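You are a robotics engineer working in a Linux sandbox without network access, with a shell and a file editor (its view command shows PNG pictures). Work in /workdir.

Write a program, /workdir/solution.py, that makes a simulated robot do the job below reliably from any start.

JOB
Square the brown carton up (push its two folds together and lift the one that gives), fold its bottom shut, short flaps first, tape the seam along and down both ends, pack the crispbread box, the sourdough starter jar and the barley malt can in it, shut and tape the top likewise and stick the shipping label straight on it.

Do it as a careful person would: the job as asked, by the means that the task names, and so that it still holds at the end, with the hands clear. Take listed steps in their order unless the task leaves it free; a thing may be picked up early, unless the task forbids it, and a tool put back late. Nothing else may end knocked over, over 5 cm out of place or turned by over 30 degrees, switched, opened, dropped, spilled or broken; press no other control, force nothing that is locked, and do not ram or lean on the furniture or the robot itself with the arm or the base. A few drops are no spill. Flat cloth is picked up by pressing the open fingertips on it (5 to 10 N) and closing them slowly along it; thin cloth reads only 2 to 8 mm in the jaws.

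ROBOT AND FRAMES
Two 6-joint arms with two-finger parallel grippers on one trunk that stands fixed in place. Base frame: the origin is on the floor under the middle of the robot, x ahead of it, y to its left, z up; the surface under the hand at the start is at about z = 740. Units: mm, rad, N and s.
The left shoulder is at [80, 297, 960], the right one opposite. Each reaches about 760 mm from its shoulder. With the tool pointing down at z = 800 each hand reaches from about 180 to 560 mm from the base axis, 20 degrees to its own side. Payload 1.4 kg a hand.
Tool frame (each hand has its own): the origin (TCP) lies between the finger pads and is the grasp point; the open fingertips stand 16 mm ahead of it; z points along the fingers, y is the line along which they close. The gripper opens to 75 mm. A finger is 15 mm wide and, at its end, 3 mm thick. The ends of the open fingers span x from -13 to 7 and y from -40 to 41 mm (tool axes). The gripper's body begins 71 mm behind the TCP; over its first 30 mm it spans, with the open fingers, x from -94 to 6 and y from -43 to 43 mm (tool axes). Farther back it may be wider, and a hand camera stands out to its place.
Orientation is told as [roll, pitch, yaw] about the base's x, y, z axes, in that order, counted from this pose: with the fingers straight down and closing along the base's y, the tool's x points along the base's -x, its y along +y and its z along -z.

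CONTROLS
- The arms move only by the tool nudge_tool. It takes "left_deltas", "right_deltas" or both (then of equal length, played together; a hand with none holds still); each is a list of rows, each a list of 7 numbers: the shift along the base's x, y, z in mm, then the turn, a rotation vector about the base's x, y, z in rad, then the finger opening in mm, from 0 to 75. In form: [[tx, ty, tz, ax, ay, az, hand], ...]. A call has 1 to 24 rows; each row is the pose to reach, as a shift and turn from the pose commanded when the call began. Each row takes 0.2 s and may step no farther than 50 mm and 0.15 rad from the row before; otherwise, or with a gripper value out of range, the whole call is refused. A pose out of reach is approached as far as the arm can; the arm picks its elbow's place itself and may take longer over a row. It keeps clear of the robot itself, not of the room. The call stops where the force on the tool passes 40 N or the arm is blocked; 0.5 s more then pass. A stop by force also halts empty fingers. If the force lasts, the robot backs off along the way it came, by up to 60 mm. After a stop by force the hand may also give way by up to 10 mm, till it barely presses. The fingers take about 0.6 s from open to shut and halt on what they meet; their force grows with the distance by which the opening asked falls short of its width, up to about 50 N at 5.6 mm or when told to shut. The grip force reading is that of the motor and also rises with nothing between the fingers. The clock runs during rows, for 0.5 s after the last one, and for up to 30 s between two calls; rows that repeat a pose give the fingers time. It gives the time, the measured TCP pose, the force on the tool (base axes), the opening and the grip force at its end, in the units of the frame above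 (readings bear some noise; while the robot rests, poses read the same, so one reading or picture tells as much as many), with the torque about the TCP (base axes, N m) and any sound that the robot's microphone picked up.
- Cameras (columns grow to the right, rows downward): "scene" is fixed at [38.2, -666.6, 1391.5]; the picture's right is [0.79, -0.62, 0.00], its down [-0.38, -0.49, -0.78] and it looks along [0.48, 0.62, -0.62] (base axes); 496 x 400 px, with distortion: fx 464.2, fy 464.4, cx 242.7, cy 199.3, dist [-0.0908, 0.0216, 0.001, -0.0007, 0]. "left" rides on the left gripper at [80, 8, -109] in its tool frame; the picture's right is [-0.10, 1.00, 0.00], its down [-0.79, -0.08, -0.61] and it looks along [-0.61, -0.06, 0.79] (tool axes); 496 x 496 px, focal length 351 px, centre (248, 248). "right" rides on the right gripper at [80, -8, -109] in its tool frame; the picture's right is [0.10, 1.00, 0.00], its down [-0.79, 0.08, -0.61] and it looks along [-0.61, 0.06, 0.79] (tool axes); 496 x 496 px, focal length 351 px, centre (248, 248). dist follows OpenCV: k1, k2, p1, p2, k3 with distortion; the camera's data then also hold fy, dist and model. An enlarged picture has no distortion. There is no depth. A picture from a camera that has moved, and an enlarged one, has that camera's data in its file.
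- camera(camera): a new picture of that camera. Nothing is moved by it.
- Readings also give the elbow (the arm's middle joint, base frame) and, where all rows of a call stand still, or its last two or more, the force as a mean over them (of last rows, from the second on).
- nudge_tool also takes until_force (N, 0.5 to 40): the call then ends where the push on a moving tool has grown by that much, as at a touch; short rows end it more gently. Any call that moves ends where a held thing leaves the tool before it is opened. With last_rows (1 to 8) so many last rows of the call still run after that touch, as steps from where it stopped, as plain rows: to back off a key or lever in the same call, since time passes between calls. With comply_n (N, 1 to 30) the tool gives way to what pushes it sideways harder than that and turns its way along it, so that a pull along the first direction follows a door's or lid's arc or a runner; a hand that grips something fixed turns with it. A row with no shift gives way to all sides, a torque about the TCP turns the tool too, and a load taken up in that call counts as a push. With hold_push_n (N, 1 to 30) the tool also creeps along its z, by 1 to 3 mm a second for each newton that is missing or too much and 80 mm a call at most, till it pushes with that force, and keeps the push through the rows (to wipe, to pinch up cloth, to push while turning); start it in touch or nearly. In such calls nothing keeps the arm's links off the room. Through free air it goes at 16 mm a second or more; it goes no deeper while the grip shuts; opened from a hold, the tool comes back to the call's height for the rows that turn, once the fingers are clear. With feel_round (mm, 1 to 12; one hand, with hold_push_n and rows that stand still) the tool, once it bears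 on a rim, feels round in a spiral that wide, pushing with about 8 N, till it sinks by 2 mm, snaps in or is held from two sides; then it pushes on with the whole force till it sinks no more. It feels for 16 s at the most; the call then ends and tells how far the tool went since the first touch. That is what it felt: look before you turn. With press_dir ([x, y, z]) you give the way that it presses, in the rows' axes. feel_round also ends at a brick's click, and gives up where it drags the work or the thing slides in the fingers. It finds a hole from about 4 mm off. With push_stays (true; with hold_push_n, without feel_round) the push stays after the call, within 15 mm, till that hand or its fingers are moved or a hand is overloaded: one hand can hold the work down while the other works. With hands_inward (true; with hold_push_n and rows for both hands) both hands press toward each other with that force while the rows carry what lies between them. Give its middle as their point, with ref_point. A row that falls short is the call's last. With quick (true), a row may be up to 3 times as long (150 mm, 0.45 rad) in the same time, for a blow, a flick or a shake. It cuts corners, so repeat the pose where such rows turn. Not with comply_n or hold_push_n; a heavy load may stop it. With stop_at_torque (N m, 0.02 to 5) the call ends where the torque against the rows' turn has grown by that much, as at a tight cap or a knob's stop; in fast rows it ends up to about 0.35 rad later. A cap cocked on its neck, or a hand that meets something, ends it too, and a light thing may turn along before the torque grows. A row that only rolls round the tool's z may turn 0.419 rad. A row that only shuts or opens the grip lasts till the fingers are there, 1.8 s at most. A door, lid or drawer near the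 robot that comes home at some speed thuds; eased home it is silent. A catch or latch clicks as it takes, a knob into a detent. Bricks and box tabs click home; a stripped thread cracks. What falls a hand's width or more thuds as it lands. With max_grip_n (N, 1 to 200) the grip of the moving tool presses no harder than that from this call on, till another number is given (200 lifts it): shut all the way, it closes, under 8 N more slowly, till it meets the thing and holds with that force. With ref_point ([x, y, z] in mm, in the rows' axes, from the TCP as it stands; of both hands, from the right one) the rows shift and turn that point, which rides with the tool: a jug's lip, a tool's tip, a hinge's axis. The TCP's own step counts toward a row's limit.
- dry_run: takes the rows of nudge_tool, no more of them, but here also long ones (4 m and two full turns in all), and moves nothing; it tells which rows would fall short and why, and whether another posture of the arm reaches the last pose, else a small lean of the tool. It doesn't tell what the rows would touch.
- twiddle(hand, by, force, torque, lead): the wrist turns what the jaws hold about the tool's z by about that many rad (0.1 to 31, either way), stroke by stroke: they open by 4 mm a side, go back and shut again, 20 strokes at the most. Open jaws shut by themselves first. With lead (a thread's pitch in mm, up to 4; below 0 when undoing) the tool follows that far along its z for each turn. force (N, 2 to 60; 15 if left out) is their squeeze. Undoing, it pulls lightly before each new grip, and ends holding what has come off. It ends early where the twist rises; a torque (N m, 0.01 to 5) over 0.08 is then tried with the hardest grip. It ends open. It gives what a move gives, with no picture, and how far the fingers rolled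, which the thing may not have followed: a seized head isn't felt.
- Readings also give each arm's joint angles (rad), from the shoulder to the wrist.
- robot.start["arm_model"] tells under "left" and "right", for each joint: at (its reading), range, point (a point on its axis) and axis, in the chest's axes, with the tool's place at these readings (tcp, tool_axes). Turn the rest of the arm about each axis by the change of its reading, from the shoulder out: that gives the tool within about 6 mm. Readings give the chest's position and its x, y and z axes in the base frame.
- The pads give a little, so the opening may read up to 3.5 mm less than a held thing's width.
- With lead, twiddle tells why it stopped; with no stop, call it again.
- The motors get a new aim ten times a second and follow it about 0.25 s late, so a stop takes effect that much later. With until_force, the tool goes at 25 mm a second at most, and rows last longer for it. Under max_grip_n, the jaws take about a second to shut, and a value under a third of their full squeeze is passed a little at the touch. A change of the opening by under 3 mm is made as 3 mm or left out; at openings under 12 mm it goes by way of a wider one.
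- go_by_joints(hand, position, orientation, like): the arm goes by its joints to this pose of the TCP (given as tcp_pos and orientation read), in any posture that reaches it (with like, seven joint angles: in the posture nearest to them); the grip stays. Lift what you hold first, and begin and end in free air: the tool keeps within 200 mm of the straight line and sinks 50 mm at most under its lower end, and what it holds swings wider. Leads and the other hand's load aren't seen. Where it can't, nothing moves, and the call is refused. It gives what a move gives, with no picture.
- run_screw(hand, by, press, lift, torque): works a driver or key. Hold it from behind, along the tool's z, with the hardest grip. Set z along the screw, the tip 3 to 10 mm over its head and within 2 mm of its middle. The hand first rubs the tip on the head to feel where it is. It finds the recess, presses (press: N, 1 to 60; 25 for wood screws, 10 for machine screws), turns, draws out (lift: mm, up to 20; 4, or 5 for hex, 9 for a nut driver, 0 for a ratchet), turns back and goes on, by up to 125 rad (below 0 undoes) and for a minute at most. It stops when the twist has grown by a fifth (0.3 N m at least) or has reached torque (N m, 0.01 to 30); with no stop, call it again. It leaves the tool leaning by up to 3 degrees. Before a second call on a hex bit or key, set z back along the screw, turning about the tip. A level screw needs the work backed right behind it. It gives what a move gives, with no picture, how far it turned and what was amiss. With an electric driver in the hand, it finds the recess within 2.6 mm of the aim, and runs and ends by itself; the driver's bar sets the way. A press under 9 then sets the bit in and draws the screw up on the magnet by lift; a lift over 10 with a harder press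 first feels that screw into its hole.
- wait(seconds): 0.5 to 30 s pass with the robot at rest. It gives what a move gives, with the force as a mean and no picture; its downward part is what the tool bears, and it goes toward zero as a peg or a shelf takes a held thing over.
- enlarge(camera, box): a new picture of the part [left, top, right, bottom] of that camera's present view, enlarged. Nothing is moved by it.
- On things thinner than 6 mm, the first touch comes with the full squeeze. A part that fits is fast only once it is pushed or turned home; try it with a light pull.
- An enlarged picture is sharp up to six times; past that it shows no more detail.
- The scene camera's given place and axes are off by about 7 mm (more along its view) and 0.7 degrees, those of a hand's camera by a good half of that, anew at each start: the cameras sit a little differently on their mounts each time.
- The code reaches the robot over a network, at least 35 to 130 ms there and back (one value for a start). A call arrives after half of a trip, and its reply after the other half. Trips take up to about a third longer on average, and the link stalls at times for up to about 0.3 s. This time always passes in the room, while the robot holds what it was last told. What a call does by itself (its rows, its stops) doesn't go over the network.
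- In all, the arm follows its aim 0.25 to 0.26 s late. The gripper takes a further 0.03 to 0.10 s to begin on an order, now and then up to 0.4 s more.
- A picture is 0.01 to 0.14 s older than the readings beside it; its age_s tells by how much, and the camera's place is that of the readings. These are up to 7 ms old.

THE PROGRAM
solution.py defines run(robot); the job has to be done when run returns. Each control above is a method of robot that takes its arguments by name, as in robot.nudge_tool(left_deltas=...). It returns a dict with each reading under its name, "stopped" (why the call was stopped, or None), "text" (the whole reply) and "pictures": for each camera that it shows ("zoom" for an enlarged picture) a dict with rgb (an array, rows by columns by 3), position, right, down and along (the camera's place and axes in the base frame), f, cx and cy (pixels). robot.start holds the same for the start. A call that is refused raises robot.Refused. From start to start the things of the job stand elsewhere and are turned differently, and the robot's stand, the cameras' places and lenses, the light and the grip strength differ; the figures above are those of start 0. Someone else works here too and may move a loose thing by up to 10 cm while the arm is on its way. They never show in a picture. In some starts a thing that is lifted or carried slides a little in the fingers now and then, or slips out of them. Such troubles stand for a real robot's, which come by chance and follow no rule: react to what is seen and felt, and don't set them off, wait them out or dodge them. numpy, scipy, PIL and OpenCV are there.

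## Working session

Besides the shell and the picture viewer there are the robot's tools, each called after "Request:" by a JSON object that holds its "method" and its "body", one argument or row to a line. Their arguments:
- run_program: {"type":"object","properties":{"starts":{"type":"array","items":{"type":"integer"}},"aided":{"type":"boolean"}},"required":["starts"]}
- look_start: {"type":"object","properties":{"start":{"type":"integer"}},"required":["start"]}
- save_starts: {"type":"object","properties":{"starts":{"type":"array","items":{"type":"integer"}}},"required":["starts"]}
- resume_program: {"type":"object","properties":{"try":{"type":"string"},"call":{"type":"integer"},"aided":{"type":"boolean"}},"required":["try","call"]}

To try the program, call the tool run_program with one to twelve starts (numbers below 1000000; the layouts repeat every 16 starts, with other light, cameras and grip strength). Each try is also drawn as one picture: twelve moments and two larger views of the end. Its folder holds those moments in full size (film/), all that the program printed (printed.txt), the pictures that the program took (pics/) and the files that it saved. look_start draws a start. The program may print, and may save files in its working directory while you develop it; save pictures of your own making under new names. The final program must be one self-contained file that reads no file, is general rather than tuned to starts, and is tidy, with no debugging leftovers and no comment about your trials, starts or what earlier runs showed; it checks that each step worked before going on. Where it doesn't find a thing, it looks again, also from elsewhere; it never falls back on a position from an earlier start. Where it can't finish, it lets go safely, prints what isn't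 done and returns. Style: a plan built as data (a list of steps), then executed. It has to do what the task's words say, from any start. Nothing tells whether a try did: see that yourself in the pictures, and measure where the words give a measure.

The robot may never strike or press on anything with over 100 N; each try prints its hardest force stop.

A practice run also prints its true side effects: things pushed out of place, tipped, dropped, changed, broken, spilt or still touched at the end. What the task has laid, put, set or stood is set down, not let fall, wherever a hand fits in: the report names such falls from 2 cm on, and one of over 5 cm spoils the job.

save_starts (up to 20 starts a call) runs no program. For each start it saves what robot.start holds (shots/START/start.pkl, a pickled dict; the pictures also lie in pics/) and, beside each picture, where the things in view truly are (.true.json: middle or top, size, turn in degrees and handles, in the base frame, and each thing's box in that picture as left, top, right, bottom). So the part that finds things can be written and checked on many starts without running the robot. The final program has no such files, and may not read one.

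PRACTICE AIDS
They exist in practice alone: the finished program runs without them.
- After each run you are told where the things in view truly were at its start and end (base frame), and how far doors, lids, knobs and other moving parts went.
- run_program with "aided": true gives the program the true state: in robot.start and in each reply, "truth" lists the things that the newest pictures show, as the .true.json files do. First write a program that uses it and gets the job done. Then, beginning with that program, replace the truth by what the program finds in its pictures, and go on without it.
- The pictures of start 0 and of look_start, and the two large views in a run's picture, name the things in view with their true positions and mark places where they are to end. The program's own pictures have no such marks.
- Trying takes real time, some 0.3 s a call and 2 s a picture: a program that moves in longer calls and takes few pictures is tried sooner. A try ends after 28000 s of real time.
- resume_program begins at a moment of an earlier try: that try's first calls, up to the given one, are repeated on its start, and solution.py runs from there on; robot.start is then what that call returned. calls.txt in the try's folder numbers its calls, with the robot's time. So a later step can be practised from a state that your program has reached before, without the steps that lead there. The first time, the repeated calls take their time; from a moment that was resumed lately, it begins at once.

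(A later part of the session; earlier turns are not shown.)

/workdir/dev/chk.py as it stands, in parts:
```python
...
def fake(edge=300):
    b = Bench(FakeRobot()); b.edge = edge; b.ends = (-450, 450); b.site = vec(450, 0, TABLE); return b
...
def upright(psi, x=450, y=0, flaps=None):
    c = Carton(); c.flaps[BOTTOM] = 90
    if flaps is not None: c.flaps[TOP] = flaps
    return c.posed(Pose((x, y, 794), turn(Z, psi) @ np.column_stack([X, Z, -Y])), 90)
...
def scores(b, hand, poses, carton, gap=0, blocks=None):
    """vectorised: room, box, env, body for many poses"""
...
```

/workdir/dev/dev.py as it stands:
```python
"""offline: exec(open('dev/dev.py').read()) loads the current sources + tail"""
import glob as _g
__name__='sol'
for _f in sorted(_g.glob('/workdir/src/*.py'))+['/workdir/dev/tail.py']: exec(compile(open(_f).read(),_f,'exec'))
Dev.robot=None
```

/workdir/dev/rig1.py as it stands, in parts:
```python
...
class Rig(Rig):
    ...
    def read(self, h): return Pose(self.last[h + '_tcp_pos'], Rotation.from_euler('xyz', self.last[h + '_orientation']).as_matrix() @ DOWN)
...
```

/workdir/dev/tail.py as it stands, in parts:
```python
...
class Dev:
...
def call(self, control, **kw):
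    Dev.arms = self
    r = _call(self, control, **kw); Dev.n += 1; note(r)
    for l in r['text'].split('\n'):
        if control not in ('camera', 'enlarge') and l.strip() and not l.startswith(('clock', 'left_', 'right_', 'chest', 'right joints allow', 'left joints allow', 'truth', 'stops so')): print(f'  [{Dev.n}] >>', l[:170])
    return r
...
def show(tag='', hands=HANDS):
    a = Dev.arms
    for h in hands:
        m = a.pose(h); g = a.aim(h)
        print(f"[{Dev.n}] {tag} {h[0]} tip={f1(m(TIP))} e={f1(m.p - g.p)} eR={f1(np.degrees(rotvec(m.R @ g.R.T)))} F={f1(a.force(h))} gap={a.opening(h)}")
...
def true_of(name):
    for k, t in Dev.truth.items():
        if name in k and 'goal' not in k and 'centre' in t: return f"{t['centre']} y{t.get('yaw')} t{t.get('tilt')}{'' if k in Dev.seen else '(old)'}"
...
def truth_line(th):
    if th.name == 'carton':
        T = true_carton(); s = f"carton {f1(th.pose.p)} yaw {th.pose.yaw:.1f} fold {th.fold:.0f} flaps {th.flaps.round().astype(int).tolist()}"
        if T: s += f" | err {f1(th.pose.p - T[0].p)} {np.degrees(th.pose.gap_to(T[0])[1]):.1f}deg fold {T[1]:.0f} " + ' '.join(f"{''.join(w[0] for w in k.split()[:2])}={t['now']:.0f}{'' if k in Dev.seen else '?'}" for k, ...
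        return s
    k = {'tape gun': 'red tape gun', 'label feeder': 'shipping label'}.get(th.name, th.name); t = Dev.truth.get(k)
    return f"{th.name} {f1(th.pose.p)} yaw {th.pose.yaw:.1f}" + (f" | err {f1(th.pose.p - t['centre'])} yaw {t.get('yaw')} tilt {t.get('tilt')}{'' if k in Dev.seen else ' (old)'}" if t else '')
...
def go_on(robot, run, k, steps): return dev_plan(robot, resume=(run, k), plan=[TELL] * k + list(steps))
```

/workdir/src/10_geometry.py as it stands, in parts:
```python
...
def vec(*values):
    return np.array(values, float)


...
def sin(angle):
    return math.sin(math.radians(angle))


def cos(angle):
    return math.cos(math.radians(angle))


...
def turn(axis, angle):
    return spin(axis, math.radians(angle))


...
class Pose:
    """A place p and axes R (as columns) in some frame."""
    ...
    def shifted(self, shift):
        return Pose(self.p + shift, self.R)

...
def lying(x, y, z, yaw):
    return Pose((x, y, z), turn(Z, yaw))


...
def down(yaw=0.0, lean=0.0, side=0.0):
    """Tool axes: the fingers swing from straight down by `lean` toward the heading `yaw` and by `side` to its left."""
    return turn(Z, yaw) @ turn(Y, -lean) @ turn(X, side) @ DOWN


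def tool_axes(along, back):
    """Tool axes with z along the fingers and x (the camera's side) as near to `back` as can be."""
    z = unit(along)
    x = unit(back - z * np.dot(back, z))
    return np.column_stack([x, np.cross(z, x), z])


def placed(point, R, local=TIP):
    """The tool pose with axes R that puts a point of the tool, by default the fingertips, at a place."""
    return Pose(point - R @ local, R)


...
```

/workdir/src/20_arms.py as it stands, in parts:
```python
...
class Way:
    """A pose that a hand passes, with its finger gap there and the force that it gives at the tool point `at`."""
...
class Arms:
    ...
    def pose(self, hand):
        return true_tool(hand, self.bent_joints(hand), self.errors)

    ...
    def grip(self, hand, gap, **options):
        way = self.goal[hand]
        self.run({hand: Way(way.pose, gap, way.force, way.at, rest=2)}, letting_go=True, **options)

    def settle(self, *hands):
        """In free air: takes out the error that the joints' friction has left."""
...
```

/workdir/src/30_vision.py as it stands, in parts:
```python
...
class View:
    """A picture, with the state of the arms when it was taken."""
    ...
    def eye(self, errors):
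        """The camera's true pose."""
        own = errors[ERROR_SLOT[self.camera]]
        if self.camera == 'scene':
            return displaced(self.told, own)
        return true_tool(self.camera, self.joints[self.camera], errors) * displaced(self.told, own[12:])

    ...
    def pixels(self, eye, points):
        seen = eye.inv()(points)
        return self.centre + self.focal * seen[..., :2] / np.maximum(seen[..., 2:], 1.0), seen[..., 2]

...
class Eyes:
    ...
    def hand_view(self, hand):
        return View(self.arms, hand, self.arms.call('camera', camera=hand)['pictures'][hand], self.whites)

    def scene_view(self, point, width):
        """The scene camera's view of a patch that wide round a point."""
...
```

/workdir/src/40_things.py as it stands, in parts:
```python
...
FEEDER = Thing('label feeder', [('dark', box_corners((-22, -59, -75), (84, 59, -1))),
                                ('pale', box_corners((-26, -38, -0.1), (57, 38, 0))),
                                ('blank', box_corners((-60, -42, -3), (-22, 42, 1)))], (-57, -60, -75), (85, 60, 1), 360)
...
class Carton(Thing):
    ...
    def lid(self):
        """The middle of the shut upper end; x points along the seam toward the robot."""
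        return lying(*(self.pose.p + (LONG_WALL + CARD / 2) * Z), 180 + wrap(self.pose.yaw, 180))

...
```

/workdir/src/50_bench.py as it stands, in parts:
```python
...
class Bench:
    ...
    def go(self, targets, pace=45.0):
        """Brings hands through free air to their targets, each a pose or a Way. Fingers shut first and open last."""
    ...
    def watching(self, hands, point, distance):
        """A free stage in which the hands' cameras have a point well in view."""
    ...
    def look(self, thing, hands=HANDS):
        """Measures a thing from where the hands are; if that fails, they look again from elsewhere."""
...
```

```bash
cd /workdir && cat src/30_vision.py
```

```text
# ---------------------------------------------------------------- pictures

FINGER = np.vstack([box_corners((-12, -2, 15), (7, 6, 19)), box_corners((-30, -2, -56), (8, 25, -50)),
                    box_corners((-82, -2, -71), (8, 30, -66))])


def ramp(values, none, full):
    return np.clip((values - none) / (full - none), 0, 1)


def sample(image, uv, outside=0.0):
    """Values of a picture at places (..., 2)."""
    flat = (uv.reshape(-1, 2) - 0.5).astype(np.float32)
    flat = np.pad(flat, ((0, 256 - len(flat) % 256), (0, 0))).reshape(-1, 256, 2)
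    values = cv2.remap(image, flat, None, cv2.INTER_LINEAR, borderValue=outside)
    return values.reshape(-1, *image.shape[2:])[:uv.size // 2].reshape(uv.shape[:-1] + image.shape[2:])


class View:
    """A picture, with the state of the arms when it was taken."""

    def __init__(self, arms, camera, picture, whites):
        self.camera = camera
        self.rgb = cv2.GaussianBlur(np.asarray(picture['rgb'], np.float32), (0, 0), 0.7) + 4
        self.size = vec(*self.rgb.shape[1::-1])
        self.focal, self.centre = picture['f'], vec(picture['cx'], picture['cy'])
        left, _, right = np.linalg.svd(np.column_stack([picture[k] for k in ('right', 'down', 'along')]))
        self.told = Pose(picture['position'], left @ right)
        self.joints = {hand: arms.bent_joints(hand) for hand in HANDS}
        self.gaps = {hand: arms.opening(hand) for hand in HANDS}
        self.shake = np.zeros(6) + 1e-6
        if camera in HANDS:
            self.told = arms.reading(camera).inv() * self.told
            self.shake = vec(0.7, 0.7, 0.7, 0.002, 0.002, 0.002) * (1 + norm(arms.goal[camera].force) / 3)
        self.whites, self.maps, self.brightness = whites, {}, None
        self.add_white(self.eye(arms.errors))

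    def add_white(self, eye):
        """The table's colour, where enough of it shows, goes to this camera's list."""
        spots = np.array([(x, y, TABLE) for x in range(330, 640, 8) for y in range(-420, 420, 8)])
        colours = sample(self.rgb, self.pixels(eye, spots)[0], math.nan)
        colours = colours[np.isfinite(colours[:, 0]) & (colours[:, 1] > 70)]
        if len(colours) > 150:
            blue = colours[:, 2]
            white = np.median(colours[(blue >= np.percentile(blue, 65)) & (blue <= np.percentile(blue, 90))], 0)
            if white[0] < 1.55 * white[2]:
                self.whites.setdefault(self.camera, []).append(white)
                self.brightness = white[1]

    def eye(self, errors):
        """The camera's true pose."""
        own = errors[ERROR_SLOT[self.camera]]
        if self.camera == 'scene':
            return displaced(self.told, own)
        return true_tool(self.camera, self.joints[self.camera], errors) * displaced(self.told, own[12:])

    def eye_by_errors(self, errors):
        """How the camera shifts and turns with each unknown error."""
        change = np.zeros((6, len(errors)))
        if self.camera == 'scene':
            change[:, ERROR_SLOT['scene']] = np.eye(6)
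        else:
            q = self.joints[self.camera] + errors[ERROR_SLOT[self.camera]][:6]
            place, by_foot = footing(self.camera, errors).inv()(self.eye(errors).p), np.eye(6)
            by_foot[:3, 3:] = -skew(place - FOOT[self.camera])
            change[:, ERROR_SLOT[self.camera]] = np.hstack(
                [jacobian(self.camera, q, place), by_foot, np.kron(np.eye(2), tool_at(self.camera, q).R)])
        return change

    def pixels(self, eye, points):
        seen = eye.inv()(points)
        return self.centre + self.focal * seen[..., :2] / np.maximum(seen[..., 2:], 1.0), seen[..., 2]

    def colour(self, kind):
        """For each pixel, how much it looks like that kind of surface (0 to 1)."""
        if not self.maps:
            white = np.median(self.whites.get(self.camera, [vec(205, 192, 174)]), 0)
            white = white * (self.brightness or white[1]) / white[1]
            red, green, blue = np.moveaxis(np.log(self.rgb / white).astype(np.float32), 2, 0)
            u, v, light = red - green, green - blue, np.exp(green)
            warm, off = (0.48 * u + 0.875 * v) / 0.33, np.abs(0.875 * u - 0.48 * v)
            plain = ramp(np.hypot(u, v), 0.24, 0.14)
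            self.maps = {
                'card': ramp(warm, 0.15, 0.9) * ramp(off, 0.25, 0.15) * ramp(light, 0.08, 0.16),
                'orange': ramp(warm, 0.7, 1.9) * ramp(off, 0.4, 0.25),
                'red': ramp(u - 0.5 * v, 0.12, 0.65),
                'green': ramp(-u, 0.06, 0.33) * ramp(v, -0.08, 0.0),
                'blue': ramp(-v - 0.3 * u, 0.12, 0.4),
                'dark': plain * ramp(light, 0.7, 0.45),
                'pale': ramp(light, 0.45, 0.85) * ramp(np.hypot(u, v), 0.26, 0.12),
                'light': light}
        return self.maps[kind]

    def hidden(self, errors, depth):
        """1 where the robot may stand in front of something at that depth."""
        eye, mask = self.eye(errors), np.zeros(self.rgb.shape[:2], np.float32)
        for hand in HANDS:
            if hand == self.camera:
                mask[int(0.73 * len(mask)):] = 1
                for side in (1, -1):
                    finger = (FINGER + self.gaps[hand] / 2 * Y) * (1, side, 1)
                    uv = self.pixels(eye, true_tool(hand, self.joints[hand], errors)(finger))[0]
                    cv2.fillConvexPoly(mask, cv2.convexHull(uv.astype(np.int32)), 1.0)
            else:
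                q = self.joints[hand] + errors[ERROR_SLOT[hand]][:6]
                middles, radii = arm_balls(hand, q, hand_balls(hand, self.gaps[hand]))
                for uv, far, radius in zip(*self.pixels(eye, footing(hand, errors)(middles)), radii):
                    if radius < far < depth + 100:
                        cv2.circle(mask, tuple(int(k) for k in uv), int(self.focal * (radius + 3) / far), 1.0, -1)
        return mask


class Outline:
    """Spots along the outline of convex parts in a view: each lies on the edge between two corners.

    A 'blank' part only hides the outline of others; a 'pale' one is drawn on top of them.
    """

    def __init__(self, view, eye, parts, spacing):
        corners = np.vstack([corners for _, corners in parts])
        uv, depth = view.pixels(eye, corners)
        cover = np.zeros(view.rgb.shape[:2], np.float32)
        spots, first = [np.zeros((0, 6))], 0
        for number, (_, own) in enumerate(parts):
            index, first = np.arange(first, first + len(own)), first + len(own)
            if depth[index].min() < 20:
                continue
            ring = index[cv2.convexHull(uv[index].astype(np.float32), returnPoints=False)[:, 0]]
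            cv2.fillConvexPoly(cover, np.round(16 * (uv[ring] - 0.5)).astype(np.int32), 1.0, shift=4)
            sides = uv[np.roll(ring, -1)] - uv[ring]
            lengths = np.linalg.norm(sides, axis=1) + 1e-9
            along = np.arange(spacing / 2, lengths.sum(), spacing)
            side = np.searchsorted(np.cumsum(lengths), along)
            share = 1 - (np.cumsum(lengths)[side] - along) / lengths[side]
            outward = sides[side, ::-1] * (1, -1) / lengths[side, None]
            spots.append(np.column_stack([ring[side], np.roll(ring, -1)[side], share, outward, 0 * side + number]))
        spots = np.vstack(spots)
        start, end, share = spots[:, 0].astype(int), spots[:, 1].astype(int), spots[:, 2]
        self.uv = uv[start] + share[:, None] * (uv[end] - uv[start])
        kinds = np.array([kind for kind, _ in parts])[spots[:, 5].astype(int)]
        covered = np.maximum(*(sample(cover, self.uv + k * spots[:, 3:5]) for k in (2.0, 4.0)))
        keep = ((covered < 0.3) | (kinds == 'pale')) & (kinds != 'blank')
        share = share * depth[start] / (share * depth[start] + (1 - share) * depth[end])
        self.start, self.end, self.share, self.uv = start[keep], end[keep], share[keep, None], self.uv[keep]
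        self.outward, self.kinds, self.depth = spots[keep, 3:5], kinds[keep], float(np.mean(depth))

    def points(self, corners):
        return corners[self.start] + self.share * (corners[self.end] - corners[self.start])

    def measure(self, view, hidden, reach):
        """Where the colour ends along each spot's normal: the pixel, whether it was found, whether it could be."""
        width = max(6, int(reach))
        offsets = np.arange(-2 * math.ceil(reach) - width, 2 * math.ceil(reach) + width + 1) / 2
        places = self.uv[:, None] + offsets[:, None] * self.outward[:, None]
        profile = np.zeros(places.shape[:2])
        for kind in set(self.kinds):
            profile[self.kinds == kind] = sample(view.colour(kind), places[self.kinds == kind])
        sums = [np.cumsum(values, 1) for values in (profile, sample(hidden, places, 1.0))]
        inner, outer = sums[0][:, width:-width] - sums[0][:, :-2 * width], sums[0][:, 2 * width:] - sums[0][:, width:-width]
        blind = sums[1][:, 2 * width:] - sums[1][:, :-2 * width] > 0.5
        middles = offsets[width:-width] + 0.25
        step = (inner - outer) / width
        best = np.argmax(np.where(blind, -1, step) - 0.15 * np.abs(middles) / reach, 1)
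        rows, at = np.arange(len(best)), np.clip(best, 1, len(middles) - 2)
        before, here, after = (step[rows, at + k] for k in (-1, 0, 1))
        found = (here > 0.4) & ~blind[rows, at] & (at == best)
        fine = np.clip(0.25 * (after - before) / np.maximum(2 * here - before - after, 1e-3), -0.5, 0.5)
        return self.uv + (middles[at] + fine)[:, None] * self.outward, found, ~blind[:, len(middles) // 2] | found


class Eyes:
    """Finds things by their outlines, and learns the arms' and cameras' errors while it does."""

    def __init__(self, arms):
        self.arms = arms
        self.scene = {k: v for k, v in arms.robot.start['pictures']['scene'].items() if k != 'rgb'}
        self.frame = arms.robot.start['pictures']['scene']['rgb'].shape[1::-1]
        self.whites = {}

    def hand_view(self, hand):
        return View(self.arms, hand, self.arms.call('camera', camera=hand)['pictures'][hand], self.whites)

    def scene_view(self, point, width):
        """The scene camera's view of a patch that wide round a point."""
        seen = [np.dot(point - vec(*self.scene['position']), self.scene[k]) for k in ('right', 'down', 'along')]
        size = np.minimum(self.scene['f'] * width / seen[2], self.frame)
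        middle = vec(self.scene['cx'], self.scene['cy']) + self.scene['f'] * vec(*seen[:2]) / seen[2]
        corner = np.clip(middle - size / 2, 0, self.frame - size)
        reply = self.arms.call('enlarge', camera='scene', box=[int(k) for k in (*corner, *(corner + size))])
        return View(self.arms, 'scene', reply['pictures']['zoom'], self.whites)

    def patches(self, thing, views, taken):
        """The thing moved to the places where most of its colour shows, outside the taken blocks."""
        kind, corners = thing.parts()[0]
        grid = np.array([[(x, y, corners[:, 2].mean()) for y in range(-620, 621, 10)] for x in range(220, 860, 10)])
        shade = np.nan_to_num(self.shade(views, grid, kind))
        for other in taken:
            shade *= off_block(grid[..., None, :], 0, *other) > 10
        shade = cv2.GaussianBlur(shade, (0, 0), min(6.0, thing.girth / 120))
        for _ in range(3):
            place = grid[np.unravel_index(np.argmax(shade), shade.shape)]
            shade[np.linalg.norm(grid - place, axis=-1) < 90] = 0
            yield thing.moved(Pose(level(place, thing.pose.p[2]), thing.pose.R))

    def search(self, thing, views, span, turns, step):
        """The thing shifted over the table and turned to where its outline fits best."""
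        ticks = np.arange(-span, span + 1, step)
        shifts = np.array([(x, y, 0.0) for x in ticks for y in ticks])
        scores = np.zeros((len(turns), len(shifts)))
        for view in views:
            eye, soft = view.eye(self.arms.errors), {}
            depth = float(view.pixels(eye, thing.pose.p)[1])
            if depth < 60:
                continue
            width = max(2.0, 0.8 * step * view.focal / depth)
            shown = 1 - view.hidden(self.arms.errors, depth)
            for row, angle in zip(scores, turns):
                parts = thing.moved(thing.pose.turned(Z, angle)).parts()
                outline = Outline(view, eye, parts, max(width, thing.girth / 70 * view.focal / depth))
                uv = view.pixels(eye, shifts[:, None] + outline.points(np.vstack([c for _, c in parts])))[0]
                for kind in set(outline.kinds):
                    if kind not in soft:
                        soft[kind] = cv2.GaussianBlur((view.colour(kind) - 0.5) * shown, (0, 0), width / 2)
                    own = outline.kinds == kind
                    inner, outer = (sample(soft[kind], uv[:, own] + k * width * outline.outward[own]) for k in (-1, 1))
                    row += np.minimum(inner, -outer).clip(-0.15, None).sum(1) / len(own)
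        angle, shift = np.unravel_index(np.argmax(scores), scores.shape)
        return thing.moved(thing.pose.turned(Z, turns[angle]).shifted(shifts[shift]))

    def fit(self, thing, views, reaches=(12, 8, 5, 3, 2), learn=True):
        """The thing as it fits the views best, or None where too little of its outline is borne out."""
        own, known = len(thing.spread), len(self.arms.errors)
        x = np.zeros(own + known + 6 * len(views))
        prior = np.diag(np.concatenate([thing.spread, np.ones(known)] + [view.shake for view in views]) ** -2.0)
        prior[own:own + known, own:own + known] = np.linalg.inv(self.arms.doubt)
        hidden = {}

        def corners_at(values):
            return np.vstack([corners for _, corners in thing.varied(values).parts()])

        for reach in reaches:
            errors, corners = self.arms.errors + x[own:own + known], corners_at(x[:own])
            parts = thing.varied(x[:own]).parts()
            by_own = np.stack([(corners_at(x[:own] + 0.01 * e) - corners) / 0.01 for e in np.eye(own)], -1)
            sights, could = [], 0
            for number, view in enumerate(views):
                slot = slice(own + known + 6 * number, own + known + 6 * number + 6)
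                eye = view.eye(errors)
                eye = Pose(eye.p + x[slot][:3], from_rotvec(x[slot][3:]) @ eye.R)
                outline = Outline(view, eye, parts, 5.0)
                if not len(outline.uv) or outline.depth < 60:
                    continue
                if number not in hidden:
                    hidden[number] = view.hidden(errors, outline.depth)
                scale = view.focal / outline.depth
                pixels, found, visible = outline.measure(view, hidden[number], max(2.0, reach * scale))
                points = outline.points(corners)
                uv, depth = view.pixels(eye, points)
                slant = np.sum((uv - view.centre) * outline.outward, 1) / view.focal
                pull = np.column_stack([outline.outward, -slant]) @ eye.R.T * (view.focal / depth[:, None])
                by_eye = np.hstack([-pull, np.cross(pull, points - eye.p)])
                rows = np.zeros((len(uv), len(x)))
                moves = by_own[outline.start] + outline.share[..., None] * (by_own[outline.end] - by_own[outline.start])
                rows[:, :own] = np.einsum('nk,nkp->np', pull, moves)
                rows[:, own:own + known], rows[:, slot] = by_eye @ view.eye_by_errors(errors), by_eye
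                noise = max(0.7, 0.6 * scale, reach * scale / 4)
                sights.append(np.column_stack([rows, np.sum((pixels - uv) * outline.outward, 1)])[found] / noise)
                could += visible.sum()
            sights = np.vstack(sights + [np.zeros((0, len(x) + 1))])
            rows, misses, change = sights[:, :-1], sights[:, -1], np.zeros(len(x))
            for softness in (9, 4, 2, 1.5, 1.5):
                weights = 0.15 / (1 + (misses - rows @ change) ** 2 / softness)
                knowledge = prior + rows.T @ (weights[:, None] * rows)
                change = np.linalg.solve(knowledge, rows.T @ (weights * misses) - prior @ x)
            x += change
        borne_out = np.sum(np.abs(misses - rows @ change) < 2.5)
        doubt = np.linalg.inv(knowledge)
        fitted = thing.varied(x[:own])
        fitted.match, fitted.doubt = borne_out / max(could, 1), np.sqrt(np.diag(doubt)[:own])
        if borne_out < 20 or fitted.match < thing.least_match:
            return None
        if learn:
            self.arms.errors = self.arms.errors + x[own:own + known]
            self.arms.doubt = doubt[own:own + known, own:own + known] + np.diag((0.01 * ERROR_SIZE) ** 2)
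        return fitted

    def shade(self, views, points, kind):
        """How much each point looks like that kind of surface, as a mean over the views that show it."""
        total, count = np.zeros(points.shape[:-1]), np.zeros(points.shape[:-1])
        for view in views:
            eye = view.eye(self.arms.errors)
            uv, depth = view.pixels(eye, points)
            shown = (depth > 60) & (sample(view.hidden(self.arms.errors, depth.mean()), uv, 1.0) < 0.5)
            total, count = total + shown * sample(view.colour(kind), uv), count + shown
        return np.where(count > 0, total / np.maximum(count, 1), math.nan)
```

```bash
cd /workdir && cat > dev/exp.py <<'E'
def snap(b, cam, point, width, name):
    """an enlarged picture round a point"""
    a = b.arms
    if cam == 'scene': v = b.eyes.scene_view(point, width)
    else:
        v = b.eyes.hand_view(cam)
        if width:
            uv, d = v.pixels(v.eye(a.errors), point); s = min(496, v.focal * width / float(d)); c = np.clip(uv - s / 2, 0, 496 - s)
            v = View(a, cam, a.call('enlarge', camera=cam, box=[int(k) for k in (*c, *(c + s))])['pictures']['zoom'], b.eyes.whites)
    cv2.imwrite(f'snap{Dev.n:03d}_{name}.png', (v.rgb - 4).clip(0, 255).astype(np.uint8)[:, :, ::-1]); return v
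def peek(b):
    f = b.things[FEEDER.name]; print(truth_line(f))
    b.go(b.watching(['left'], f.pose.p, 260))
    b.look(f, ['left']); snap(b, 'left', f.pose.p, 220, 'a'); snap(b, 'scene', f.pose.p, 220, 'b')
    b.go({'left': Way(placed(f.pose((-140, 0, -20)), down(f.pose.yaw, 65)), 75)})
    snap(b, 'left', f.pose((-40, 0, 0)), 160, 'c')
    b.go({'left': Way(placed(vec(520, 150, 960), down(-10, 75)), 75)})
    snap(b, 'left', f.pose.p, 0, 'd')
    print([t for t in Dev.truth.values() if 'label' in t['name']])
def run(robot):
    go_on(robot, '075_start4', 54, [('peek', peek, {})])
E
dev/build && cat dev/s
```

```text
2108 lines
#!/bin/bash
# short log
W=220 /workdir/dev/l $1 | sed 's/ eR=\[[^]]*\]//; s/ex\[[^]]*\] //; s/ey\[  *-\?[01]  *-\?[01] *-\?100\] //; s/bbf=9[01]?\? fbf=9[01]?\? lbf=9[01]?\? //; s/rbf=9[01]?\? \?//; s/flaps \[\[.*\]\] //; s/bb=9[01]?\? //; s/fb=9[01]?\? //; s/lb=9[01]?\? //; s/rb=9[01]?\? //' | cut -c1-${W:-180}
```

Request:
{"method": "resume_program", "body": {
  "try": "075_start4",
  "call": 483,
  "aided": true
}}

```text
start 4: the program ran to its end; ended at 841 s after 12 calls; force stops 0; side effects: none; picture: runs/076_start4/film.png
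truly, at the start (base frame, mm): crispbread box middle [374.0, 374.0, 773.0], turned -178.0 degrees; brown carton inside top [400.0, 75.0, 818.0], turned -90.0 degrees; sourdough starter jar middle [333.0, -216.0, 776.0], turned -179.0 degrees; barley malt can middle [304.0, -420.0, 775.0], turned 76.0 degrees; shipping label middle [520.0, 345.0, 815.0], turned -90.0 degrees; brown carton back bottom flap middle [356.0, -75.0, 751.0], turned to 0.0 degrees (shut 90.0, open 0.0); brown carton front bottom flap middle [356.0, 75.0, 742.0], turned to 0.0 degrees (shut 90.0, open 0.0); brown carton back wall middle [445.0, -75.0, 751.0], turned to 178.0 degrees (shut 90.0, open 0.0); brown carton left bottom flap middle [360.0, 110.0, 748.0], turned to 0.0 degrees (shut 90.0, open 0.0); brown carton left wall middle [445.0, 110.0, 748.0], turned to 2.0 degrees (shut 90.0, open 0.0); brown carton back top flap middle [534.0, -75.0, 751.0], turned to 0.0 degrees (shut 90.0, open 0.0); brown carton left top flap middle [530.0, 110.0, 748.0], turned to 0.0 degrees (shut 90.0, open 0.0); brown carton front top flap middle [534.0, 75.0, 742.0], turned to 0.0 degrees (shut 90.0, open 0.0); label feeder middle [546.0, 345.0, 777.0], turned -90.0 degrees; bakery door lever middle [139.0, 586.0, 1021.0], turned to -0.0 degrees (shut 0.0, open 40.0)
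truly, at the end (base frame, mm): shipping label middle [520.0, 345.0, 815.0], turned -90.0 degrees; brown carton front top flap middle [430.0, 70.0, 843.0], turned to 90.3 degrees (shut 90.0, open 0.0); brown carton back top flap middle [476.0, 8.0, 843.0], turned to 90.3 degrees (shut 90.0, open 0.0); brown carton left top flap middle [390.0, 1.0, 837.0], turned to 92.7 degrees (shut 90.0, open 0.0); brown carton back wall middle [496.0, -24.0, 792.0], turned to 92.6 degrees (shut 90.0, open 0.0); label feeder middle [546.0, 345.0, 777.0], turned -90.0 degrees; brown carton left wall middle [358.0, -20.0, 792.0], turned to 87.4 degrees (shut 90.0, open 0.0); carton leaflet middle [824.0, 0.0, 873.0], turned -90.0 degrees; red tape gun middle [582.0, -332.0, 769.0], turned 9.0 degrees
truly, parts that move: brown carton back bottom flap turns from 90 (shut) to 0 (open) degrees: 0 at the start, 0 to 0 on the way, 0 at the end; brown carton front bottom flap turns from 90 (shut) to 0 (open) degrees: 0 at the start, 0 to 0 on the way, 0 at the end; brown carton back wall turns from 90 (shut) to 0 (open) degrees: 178 at the start, 92.6 to 178 on the way, 92.6 at the end; brown carton left bottom flap turns from 90 (shut) to 0 (open) degrees: 0 at the start, 0 to 0 on the way, 0 at the end; brown carton left wall turns from 90 (shut) to 0 (open) degrees: 2 at the start, 2 to 87.4 on the way, 87.4 at the end; brown carton back top flap turns from 90 (shut) to 0 (open) degrees: 0 at the start, 0 to 90.4 on the way, 90.3 at the end; brown carton left top flap turns from 90 (shut) to 0 (open) degrees: 0 at the start, 0 to 92.8 on the way, 92.7 at the end; brown carton front top flap turns from 90 (shut) to 0 (open) degrees: 0 at the start, 0 to 90.4 on the way, 90.3 at the end
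```

```bash
cd /workdir && dev/s; ls runs/076_start4; cat dev/mont.py; rm -f tmp/a.png; python3 - <<'E'
import cv2,glob,numpy as np
fs=sorted(glob.glob('/workdir/runs/076_start4/snap*.png'))
ims=[cv2.resize(cv2.imread(f),(600,600)) for f in fs]
cv2.imwrite('/workdir/tmp/a.png',np.vstack([np.hstack(ims[:2]),np.hstack(ims[2:4])]))
E
```

```text
#### 076_start4
== step 54 after call 483 clock 824.8 real 0 peek
label feeder [518.7 343.0 815.0] yaw -0.1 | err [-1.3 -2.0 0.0] yaw -90.0 tilt 0
[486] see label feeder [520.3 343.5 815.0] yaw 0.0 | err [0.3 -1.5 0.0] yaw -90.0 tilt 0 m=0.78 moved 2
[{'name': 'shipping label', 'centre': [520.0, 345.0, 815.0], 'size': [76.0, 114.0, 0.0], 'yaw': -90.0, 'tilt': 0, 'foot_top_z': [814.0, 816.0]}, {'name': 'label feeder', 'centre': 
== step 55 after call 495 clock 840.8 real 20 END
calls.txt
film
film.png
log.txt
pics
printed.txt
see486.jpg
snap488_a.png
snap489_b.png
snap493_c.png
snap495_d.png
solution.py
step54.pkl
step55.pkl
#!/usr/bin/env python3
"""mont.py RUN [glob-substring ...] -> tmp/a.png montage of a run's pictures"""
import sys, glob, os, re
from PIL import Image, ImageDraw
a=sys.argv[1:]
cols=4; scale=1.0; out='tmp/a.png'
opts=[x for x in a if '=' in x]; a=[x for x in a if '=' not in x]
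o=dict(x.split('=') for x in opts)
cols=int(o.get('c',4)); scale=float(o.get('s',1)); out=o.get('o',out)
import pathlib; pathlib.Path("/workdir/"+out).unlink(missing_ok=True)
run=sorted(glob.glob('/workdir/runs/*'),key=os.path.getmtime)[-1] if a[0]=='last' else sorted(glob.glob(f'/workdir/runs/{a[0]}*'))[0]
fs=sorted(glob.glob(run+'/'+o.get('d','pics')+'/*.'+o.get('e','png')))
if len(a)>1:
    sel=[]
    for k in a[1:]:
        m=re.fullmatch(r'(\d+)-(\d+)',k)
        sel+=[f for f in fs if (int(m[1])<=int(os.path.basename(f)[:3])<=int(m[2]) if m else k in os.path.basename(f))]
    fs=sel
elif 'd' not in o: fs=[f for f in fs if not os.path.basename(f).startswith('000')]
ims=[Image.open(f).convert('RGB') for f in fs]
w=int(max(i.width for i in ims)*scale); h=int(max(i.height for i in ims)*scale)
cols=min(cols,len(ims))
W=Image.new('RGB',(w*cols,h*((len(ims)+cols-1)//cols)))
for i,(f,im) in enumerate(zip(fs,ims)):
    im=im.resize((int(im.width*scale),int(im.height*scale)),Image.LANCZOS)
    ImageDraw.Draw(im).text((3,3),os.path.basename(f)[:-4],fill=(255,255,0))
    W.paste(im,(w*(i%cols),h*(i//cols)))
W.save('/workdir/'+out); print(run,len(ims),W.size)
```

View /workdir/tmp/a.png

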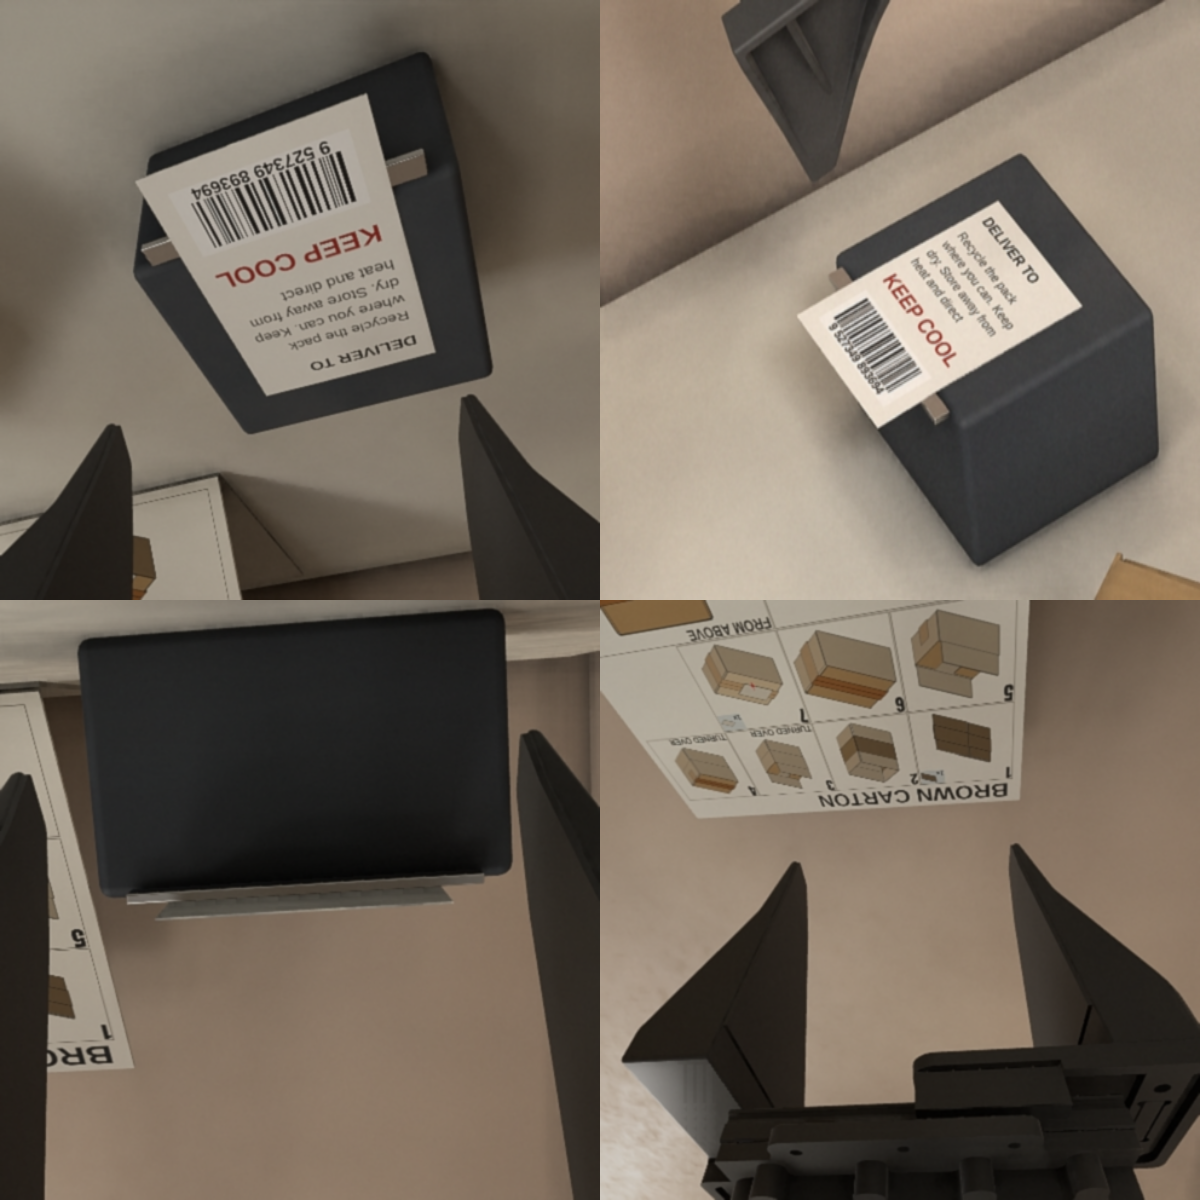

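```bash
cd /workdir && cat tmp/pk3.py | head -40; cat > tmp/lb.py <<'E'
exec(open('/workdir/dev/chk.py').read())
L = {0:(594,367,-102),1:(573,384,-74),2:(560,319,-61),3:(682,290,-84),4:(520,345,-90),5:(495,415,-67),6:(527,293,-90),7:(620,209,-93),8:(503,473,-58),9:(570,345,-90),10:(620,385,-89),11:(526,392,-113),12:(580,315,-95),13:(489,364,-119),14:(610,327,-98),15:(552,446,-100)}
b = fake(); b.ends = (-450, 540)
def pinch(f, tilt, s, swing=0, back=0):
    d = turn(Z, swing) @ vec(cos(tilt), 0, -sin(tilt))
    return f * placed(vec(-42 - back, 0, 0), tool_axes(d, s * Y))
for k, (x, y, yaw) in L.items():
    f = lying(x, y, 815, yaw + 90); out = []
    for tilt, s in ((0, 1), (0, -1), (15, 1), (15, -1)):
        S = scores(b, 'left', [pinch(f, tilt, s, 0, bk) for bk in (0, 40)], None, 30).min(0); out.append('%5.2f %3.0f %3.0f' % (S[0], S[2], S[3]))
    print(k, ' | '.join(out))
for psi in (32, 15, 0, -15, -32):
    c = upright(psi, 452, 39, 90); lid = c.lid(); f = lid * lying(0, -35, 2, 180); out = []
    for tilt, s in ((15, 1), (15, -1), (25, 1), (25, -1), (35, 1), (35, -1)):
        S = scores(b, 'left', [pinch(f, tilt, s, 0, bk).shifted(4 * Z) for bk in (0, 35)], c, 10).min(0); out.append('%5.2f %3.0f %3.0f' % (S[0], S[1], S[3]))
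    print(psi, ' | '.join(out))
E
python3 tmp/lb.py
```

```text
exec(open('/workdir/dev/chk.py').read())
import json
def layout(s):
    d={}
    for f in glob.glob(f'/workdir/shots/{s}/pics/*.true.json'):
        t=json.load(open(f))
        for x in (t if isinstance(t,list) else t.get('things',t)):
            if 'centre' in x and 'goal' not in x['name']: d[x['name']]=x
    return d
def bench_for(s):
    d=layout(s); b=fake()
    for g in GOODS: b.put(g.moved(lying(*d[g.name]['centre'],d[g.name]['yaw'])))
    l=d['shipping label']; b.put(FEEDER.moved(lying(*l['centre'],l['yaw']+90)))
    b.gun_home=lying(650,-380,769,0)
    ys=np.concatenate([t.footprint()[:,1] for t in b.things.values()]); b.ends=(min(ys.min(),-440),ys.max()); b.edge=min(t.footprint()[:,0].min() for t in b.things.values())-30
    b.put(upright(32,450,34)); return b
if 1:
  for s in range(16):
    b=bench_for(s); out=[]
    for name,f,k in PLAN[-3:]:
        g=k['good']; grip=Pose((k.get('shift',0),0,g.high[2]-16),down(0,k['lean'])); t=best_taken(b,k['hand'],b.things[g.name],grip)
        out.append('%s %s yaw %4.0f ease %3.0f'%(g.name[:5],t.pose.p[:2].astype(int),t.pose.yaw,grip_ease(b,k['hand'],t,grip))); b.things.pop(g.name)
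    print(s,*out,sep=' | ')
0 -0.51  40 104 | -0.31  40 118 |  0.01  67 139 |  0.24  67 152
1 -0.55  40 101 | -0.64  40  94 | -0.04  67 136 | -0.14  67 121
2 -0.32  40 117 | -0.60  40  97 |  0.35  67 154 |  0.01  67 122
3 -0.13  40 130 | -0.20  40 126 |  0.31  56 155 |  0.24  56 152
4 -0.95  40  61 | -0.84  40  63 | -0.45  67  69 | -0.31  67  69
5 -0.87  40  75 | -1.03  40  43 | -0.32  67  81 | -0.54  67  49
6 -0.87  40  70 | -0.89  40  70 | -0.37  67  76 | -0.39  67  76
7 -0.35  40 115 | -0.42  40 110 |  0.13  67 146 |  0.05  67 141
8 -0.70  40  90 | -0.87  40  64 | -0.15  67  99 | -0.36  67  70
9 -0.67  40  92 | -0.60  40  97 | -0.18  67 119 | -0.09  67 119
10 -0.42  40 110 | -0.34  40 116 |  0.05  67 141 |  0.14  67 146
11 -0.60  40  79 | -0.28  40 112 |  0.08  67  84 |  0.45  61 114
12 -0.63  40  95 | -0.54  40 101 | -0.14  67 127 | -0.04  67 134
13 -0.72  40  51 | -0.36  40  77 | -0.10  67  55 |  0.34  58  79
14 -0.49  40 105 | -0.37  40 114 | -0.01  67 138 |  0.13  67 146
15 -0.55  40  95 | -0.28  40 120 |  0.05  62 100 |  0.37  67 146
32  0.23  -2  39 | -0.83  -2  15 |  0.40   1  57 | -1.00   1  43 |  0.54   5  79 | -1.07   5  68
15  0.27  -2  25 | -0.40  -2   8 |  0.44   1  52 | -0.55   1  38 |  0.61   5  82 | -0.59   5  70
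0  0.48  -2  16 |  0.14  -2  16 |  0.61   1  45 |  0.01   1  45 |  0.71   5  76 | -0.08   5  76
-15  0.08  -2  22 | -0.19  -2  41 |  0.36   1  49 |  0.18   1  65 |  0.46   5  80 |  0.29   5  88
-32 -0.16  -2  47 | -0.11  -2  67 |  0.23   1  70 |  0.26   1  78 |  0.34   5  98 |  0.37   5  95
```

```bash
cd /workdir
python3 - <<'E'
s=open('/workdir/dev/exp.py').read()
snap=s[:s.index('def peek')]
open('/workdir/dev/tail.py','a').write(snap)
E
cat > dev/snaps <<'E'
#!/usr/bin/env python3
"""snaps [cols] [size] [substr] -> tmp/a.png of the last run's snap*.png"""
import cv2,glob,numpy as np,sys,os
cols=int(sys.argv[1]) if len(sys.argv)>1 else 4; size=int(sys.argv[2]) if len(sys.argv)>2 else 350
run=sorted(glob.glob('/workdir/runs/*'),key=os.path.getmtime)[-1]
fs=[f for f in sorted(glob.glob(run+'/snap*.png')) if len(sys.argv)<4 or any(k in os.path.basename(f) for k in sys.argv[3:])]
ims=[]
for f in fs:
    im=cv2.imread(f); s=size/max(im.shape[:2]); im=cv2.resize(im,None,fx=s,fy=s,interpolation=cv2.INTER_AREA); c=np.zeros((size,size,3),np.uint8); c[:im.shape[0],:im.shape[1]]=im[:size,:size]
    cv2.putText(c,os.path.basename(f)[4:-4],(3,14),0,0.45,(0,255,255),1); ims.append(c)
ims+=[0*ims[0]]*(-len(ims)%cols)
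if os.path.exists('/workdir/tmp/a.png'): os.remove('/workdir/tmp/a.png')
cv2.imwrite('/workdir/tmp/a.png',np.vstack([np.hstack(ims[i:i+cols]) for i in range(0,len(ims),cols)]))
E
chmod +x dev/snaps
cat > dev/exp.py <<'E'
def lab(tag=''):
    t = Dev.truth['shipping label']; print(f'[{Dev.n}] {tag} label', {k: v for k, v in t.items() if k not in ('name', 'box')}, 'shipping label' in Dev.seen, 'feeder', true_of('label feeder'), Dev.arms.heard); Dev.arms.heard = ''
def pinch(f, x, z, tilt, back=0):
    return f * placed(vec(x, 0, z), tool_axes(vec(cos(tilt), 0, -sin(tilt)), Y)) * Pose(-back * Z)
def leaflet(b):
    b.go({'left': Way(placed(vec(560, 60, 960), down(-10, 55)), 75)})
    snap(b, 'left', vec(830, 20, 880), 330, 'leaflet')
def pick(b):
    a = b.arms; f = b.things[FEEDER.name].pose
    b.go({'left': Way(pinch(f, -42, 0, 30, 0).shifted(f.R @ vec(-45, 0, 0)), 40)})
    snap(b, 'left', f.p, 0, 'pre')
    a.run({'left': Way(pinch(f, -42, 0, 30), pace=10, rest=1)}); a.settle('left'); show('at', ['left'])
    snap(b, 'scene', f((-40, 0, 0)), 200, 'at'); snap(b, 'left', f.p, 0, 'at')
    a.grip('left', 0, max_grip_n=200); lab('shut'); show('', ['left'])
    snap(b, 'scene', f((-40, 0, 0)), 200, 'shut')
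def peel(b):
    a = b.arms; f = b.things[FEEDER.name].pose
    for x, z in ((-41, 10), (-36, 25), (-28, 45), (-22, 65), (-22, 100), (-30, 140)):
        a.run({'left': Way(pinch(f, x, z, 30), pace=6, rest=1)}, letting_go=True); lab(f'{x} {z}')
        snap(b, 'scene', f((0, 0, z / 2)), 240, f'z{z}')
    snap(b, 'left', f.p, 0, 'up')
def run(robot):
    go_on(robot, '076_start4', 55, [('leaflet', leaflet, {}), ('pick', pick, {}), ('peel', peel, {})])
E
dev/build
```

```text
2120 lines
```

Request:
{"method": "resume_program", "body": {
  "try": "076_start4",
  "call": 12,
  "aided": true
}}

```text
start 4: the program ran to its end; ended at 20 s after 7 calls; force stops 0; side effects: none; picture: runs/077_start4/film.png
truly, at the start (base frame, mm): crispbread box middle [374.0, 374.0, 773.0], turned -178.0 degrees; brown carton inside top [400.0, 75.0, 818.0], turned -90.0 degrees; sourdough starter jar middle [333.0, -216.0, 776.0], turned -179.0 degrees; barley malt can middle [304.0, -420.0, 775.0], turned 76.0 degrees; shipping label middle [520.0, 345.0, 815.0], turned -90.0 degrees; brown carton back bottom flap middle [356.0, -75.0, 751.0], turned to 0.0 degrees (shut 90.0, open 0.0); brown carton front bottom flap middle [356.0, 75.0, 742.0], turned to 0.0 degrees (shut 90.0, open 0.0); brown carton back wall middle [445.0, -75.0, 751.0], turned to 178.0 degrees (shut 90.0, open 0.0); brown carton left bottom flap middle [360.0, 110.0, 748.0], turned to 0.0 degrees (shut 90.0, open 0.0); brown carton left wall middle [445.0, 110.0, 748.0], turned to 2.0 degrees (shut 90.0, open 0.0); brown carton back top flap middle [534.0, -75.0, 751.0], turned to 0.0 degrees (shut 90.0, open 0.0); brown carton left top flap middle [530.0, 110.0, 748.0],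 turned to 0.0 degrees (shut 90.0, open 0.0); brown carton front top flap middle [534.0, 75.0, 742.0], turned to 0.0 degrees (shut 90.0, open 0.0); label feeder middle [546.0, 345.0, 777.0], turned -90.0 degrees; bakery door lever middle [139.0, 586.0, 1021.0], turned to -0.0 degrees (shut 0.0, open 40.0)
truly, at the end (base frame, mm): brown carton middle [445.0, 75.0, 742.0], turned -90.0 degrees; crispbread box middle [374.0, 374.0, 773.0], turned -178.0 degrees; brown carton inside top [400.0, 75.0, 818.0], turned -90.0 degrees; sourdough starter jar middle [333.0, -216.0, 776.0], turned -179.0 degrees; barley malt can middle [304.0, -420.0, 775.0], turned 76.0 degrees; shipping label middle [520.0, 345.0, 815.0], turned -90.0 degrees; brown carton left wall middle [445.0, 110.0, 748.0], turned to 2.0 degrees (shut 90.0, open 0.0); brown carton left top flap middle [530.0, 110.0, 748.0], turned to 0.0 degrees (shut 90.0, open 0.0); brown carton back wall middle [445.0, -75.0, 751.0], turned to 178.0 degrees (shut 90.0, open 0.0); brown carton front top flap middle [534.0, 75.0, 742.0], turned to 0.0 degrees (shut 90.0, open 0.0); brown carton left bottom flap middle [360.0, 110.0, 748.0], turned to 0.0 degrees (shut 90.0, open 0.0); brown carton right bottom flap middle [360.0, -110.0, 744.0], turned to -0.0 degrees (shut 90.0, open 0.0); brown carton back bottom flap middle [356.0, -75.0, 751.0], turned to 0.0 degrees (shut 90.0, open 0.0); brown carton front bottom flap middle [356.0, 75.0, 742.0], turned to 0.0 degrees (shut 90.0, open 0.0); brown carton back top flap middle [534.0, -75.0, 751.0], turned to 0.0 degrees (shut 90.0, open 0.0); label feeder middle [546.0, 345.0, 777.0], turned -90.0 degrees
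truly, parts that move: brown carton back bottom flap turns from 90 (shut) to 0 (open) degrees: 0 at the start, 0 to 0 on the way, 0 at the end; brown carton front bottom flap turns from 90 (shut) to 0 (open) degrees: 0 at the start, 0 to 0 on the way, 0 at the end; brown carton back wall turns from 90 (shut) to 0 (open) degrees: 178 at the start, 178 to 178 on the way, 178 at the end; brown carton left bottom flap turns from 90 (shut) to 0 (open) degrees: 0 at the start, 0 to 0 on the way, 0 at the end; brown carton left wall turns from 90 (shut) to 0 (open) degrees: 2 at the start, 2 to 2 on the way, 2 at the end; brown carton back top flap turns from 90 (shut) to 0 (open) degrees: 0 at the start, 0 to 0 on the way, 0 at the end; brown carton left top flap turns from 90 (shut) to 0 (open) degrees: 0 at the start, 0 to 0 on the way, 0 at the end; brown carton front top flap turns from 90 (shut) to 0 (open) degrees: 0 at the start, 0 to 0 on the way, 0 at the end
```

Request:
{"method": "resume_program", "body": {
  "try": "076_start4",
  "call": 495,
  "aided": true
}}

```text
start 4: the program ran to its end; ended at 869 s after 27 calls; force stops 0; side effects: pk label is still touched; picture: runs/078_start4/film.png
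truly, at the start (base frame, mm): crispbread box middle [374.0, 374.0, 773.0], turned -178.0 degrees; brown carton inside top [400.0, 75.0, 818.0], turned -90.0 degrees; sourdough starter jar middle [333.0, -216.0, 776.0], turned -179.0 degrees; barley malt can middle [304.0, -420.0, 775.0], turned 76.0 degrees; shipping label middle [520.0, 345.0, 815.0], turned -90.0 degrees; brown carton back bottom flap middle [356.0, -75.0, 751.0], turned to 0.0 degrees (shut 90.0, open 0.0); brown carton front bottom flap middle [356.0, 75.0, 742.0], turned to 0.0 degrees (shut 90.0, open 0.0); brown carton back wall middle [445.0, -75.0, 751.0], turned to 178.0 degrees (shut 90.0, open 0.0); brown carton left bottom flap middle [360.0, 110.0, 748.0], turned to 0.0 degrees (shut 90.0, open 0.0); brown carton left wall middle [445.0, 110.0, 748.0], turned to 2.0 degrees (shut 90.0, open 0.0); brown carton back top flap middle [534.0, -75.0, 751.0], turned to 0.0 degrees (shut 90.0, open 0.0); brown carton left top flap middle [530.0, 110.0, 748.0], turned to 0.0 degrees (shut 90.0, open 0.0); brown carton front top flap middle [534.0, 75.0, 742.0], turned to 0.0 degrees (shut 90.0, open 0.0); label feeder middle [546.0, 345.0, 777.0], turned -90.0 degrees; bakery door lever middle [139.0, 586.0, 1021.0], turned to -0.0 degrees (shut 0.0, open 40.0)
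truly, at the end (base frame, mm): brown carton middle [410.0, 102.0, 792.0], turned 32.0 degrees; shipping label middle [517.0, 341.0, 923.0], turned -91.0 degrees; label feeder middle [546.0, 345.0, 777.0], turned -90.0 degrees; brown carton front top flap middle [430.0, 70.0, 843.0], turned to 90.3 degrees (shut 90.0, open 0.0); brown carton right wall middle [548.0, 98.0, 792.0], turned to 87.4 degrees (shut 90.0, open 0.0); brown carton front bottom flap middle [430.0, 70.0, 742.0], turned to 90.0 degrees (shut 90.0, open 0.0); brown carton back top flap middle [476.0, 8.0, 843.0], turned to 90.3 degrees (shut 90.0, open 0.0); brown carton left wall middle [358.0, -20.0, 792.0], turned to 87.4 degrees (shut 90.0, open 0.0); brown carton left top flap middle [390.0, 1.0, 837.0], turned to 92.7 degrees (shut 90.0, open 0.0); brown carton back wall middle [496.0, -24.0, 792.0], turned to 92.6 degrees (shut 90.0, open 0.0); bakery door lever middle [139.0, 586.0, 1021.0], turned to -0.0 degrees (shut 0.0, open 40.0); red tape gun middle [582.0, -332.0, 769.0], turned 9.0 degrees
truly, parts that move: brown carton back bottom flap turns from 90 (shut) to 0 (open) degrees: 0 at the start, 0 to 0 on the way, 0 at the end; brown carton front bottom flap turns from 90 (shut) to 0 (open) degrees: 0 at the start, 0 to 90 on the way, 90 at the end; brown carton back wall turns from 90 (shut) to 0 (open) degrees: 178 at the start, 92.6 to 178 on the way, 92.6 at the end; brown carton left bottom flap turns from 90 (shut) to 0 (open) degrees: 0 at the start, 0 to 0 on the way, 0 at the end; brown carton left wall turns from 90 (shut) to 0 (open) degrees: 2 at the start, 2 to 87.4 on the way, 87.4 at the end; brown carton back top flap turns from 90 (shut) to 0 (open) degrees: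 0 at the start, 0 to 90.3 on the way, 90.3 at the end; brown carton left top flap turns from 90 (shut) to 0 (open) degrees: 0 at the start, 0 to 92.7 on the way, 92.7 at the end; brown carton front top flap turns from 90 (shut) to 0 (open) degrees: 0 at the start, 0 to 90.3 on the way, 90.3 at the end
```

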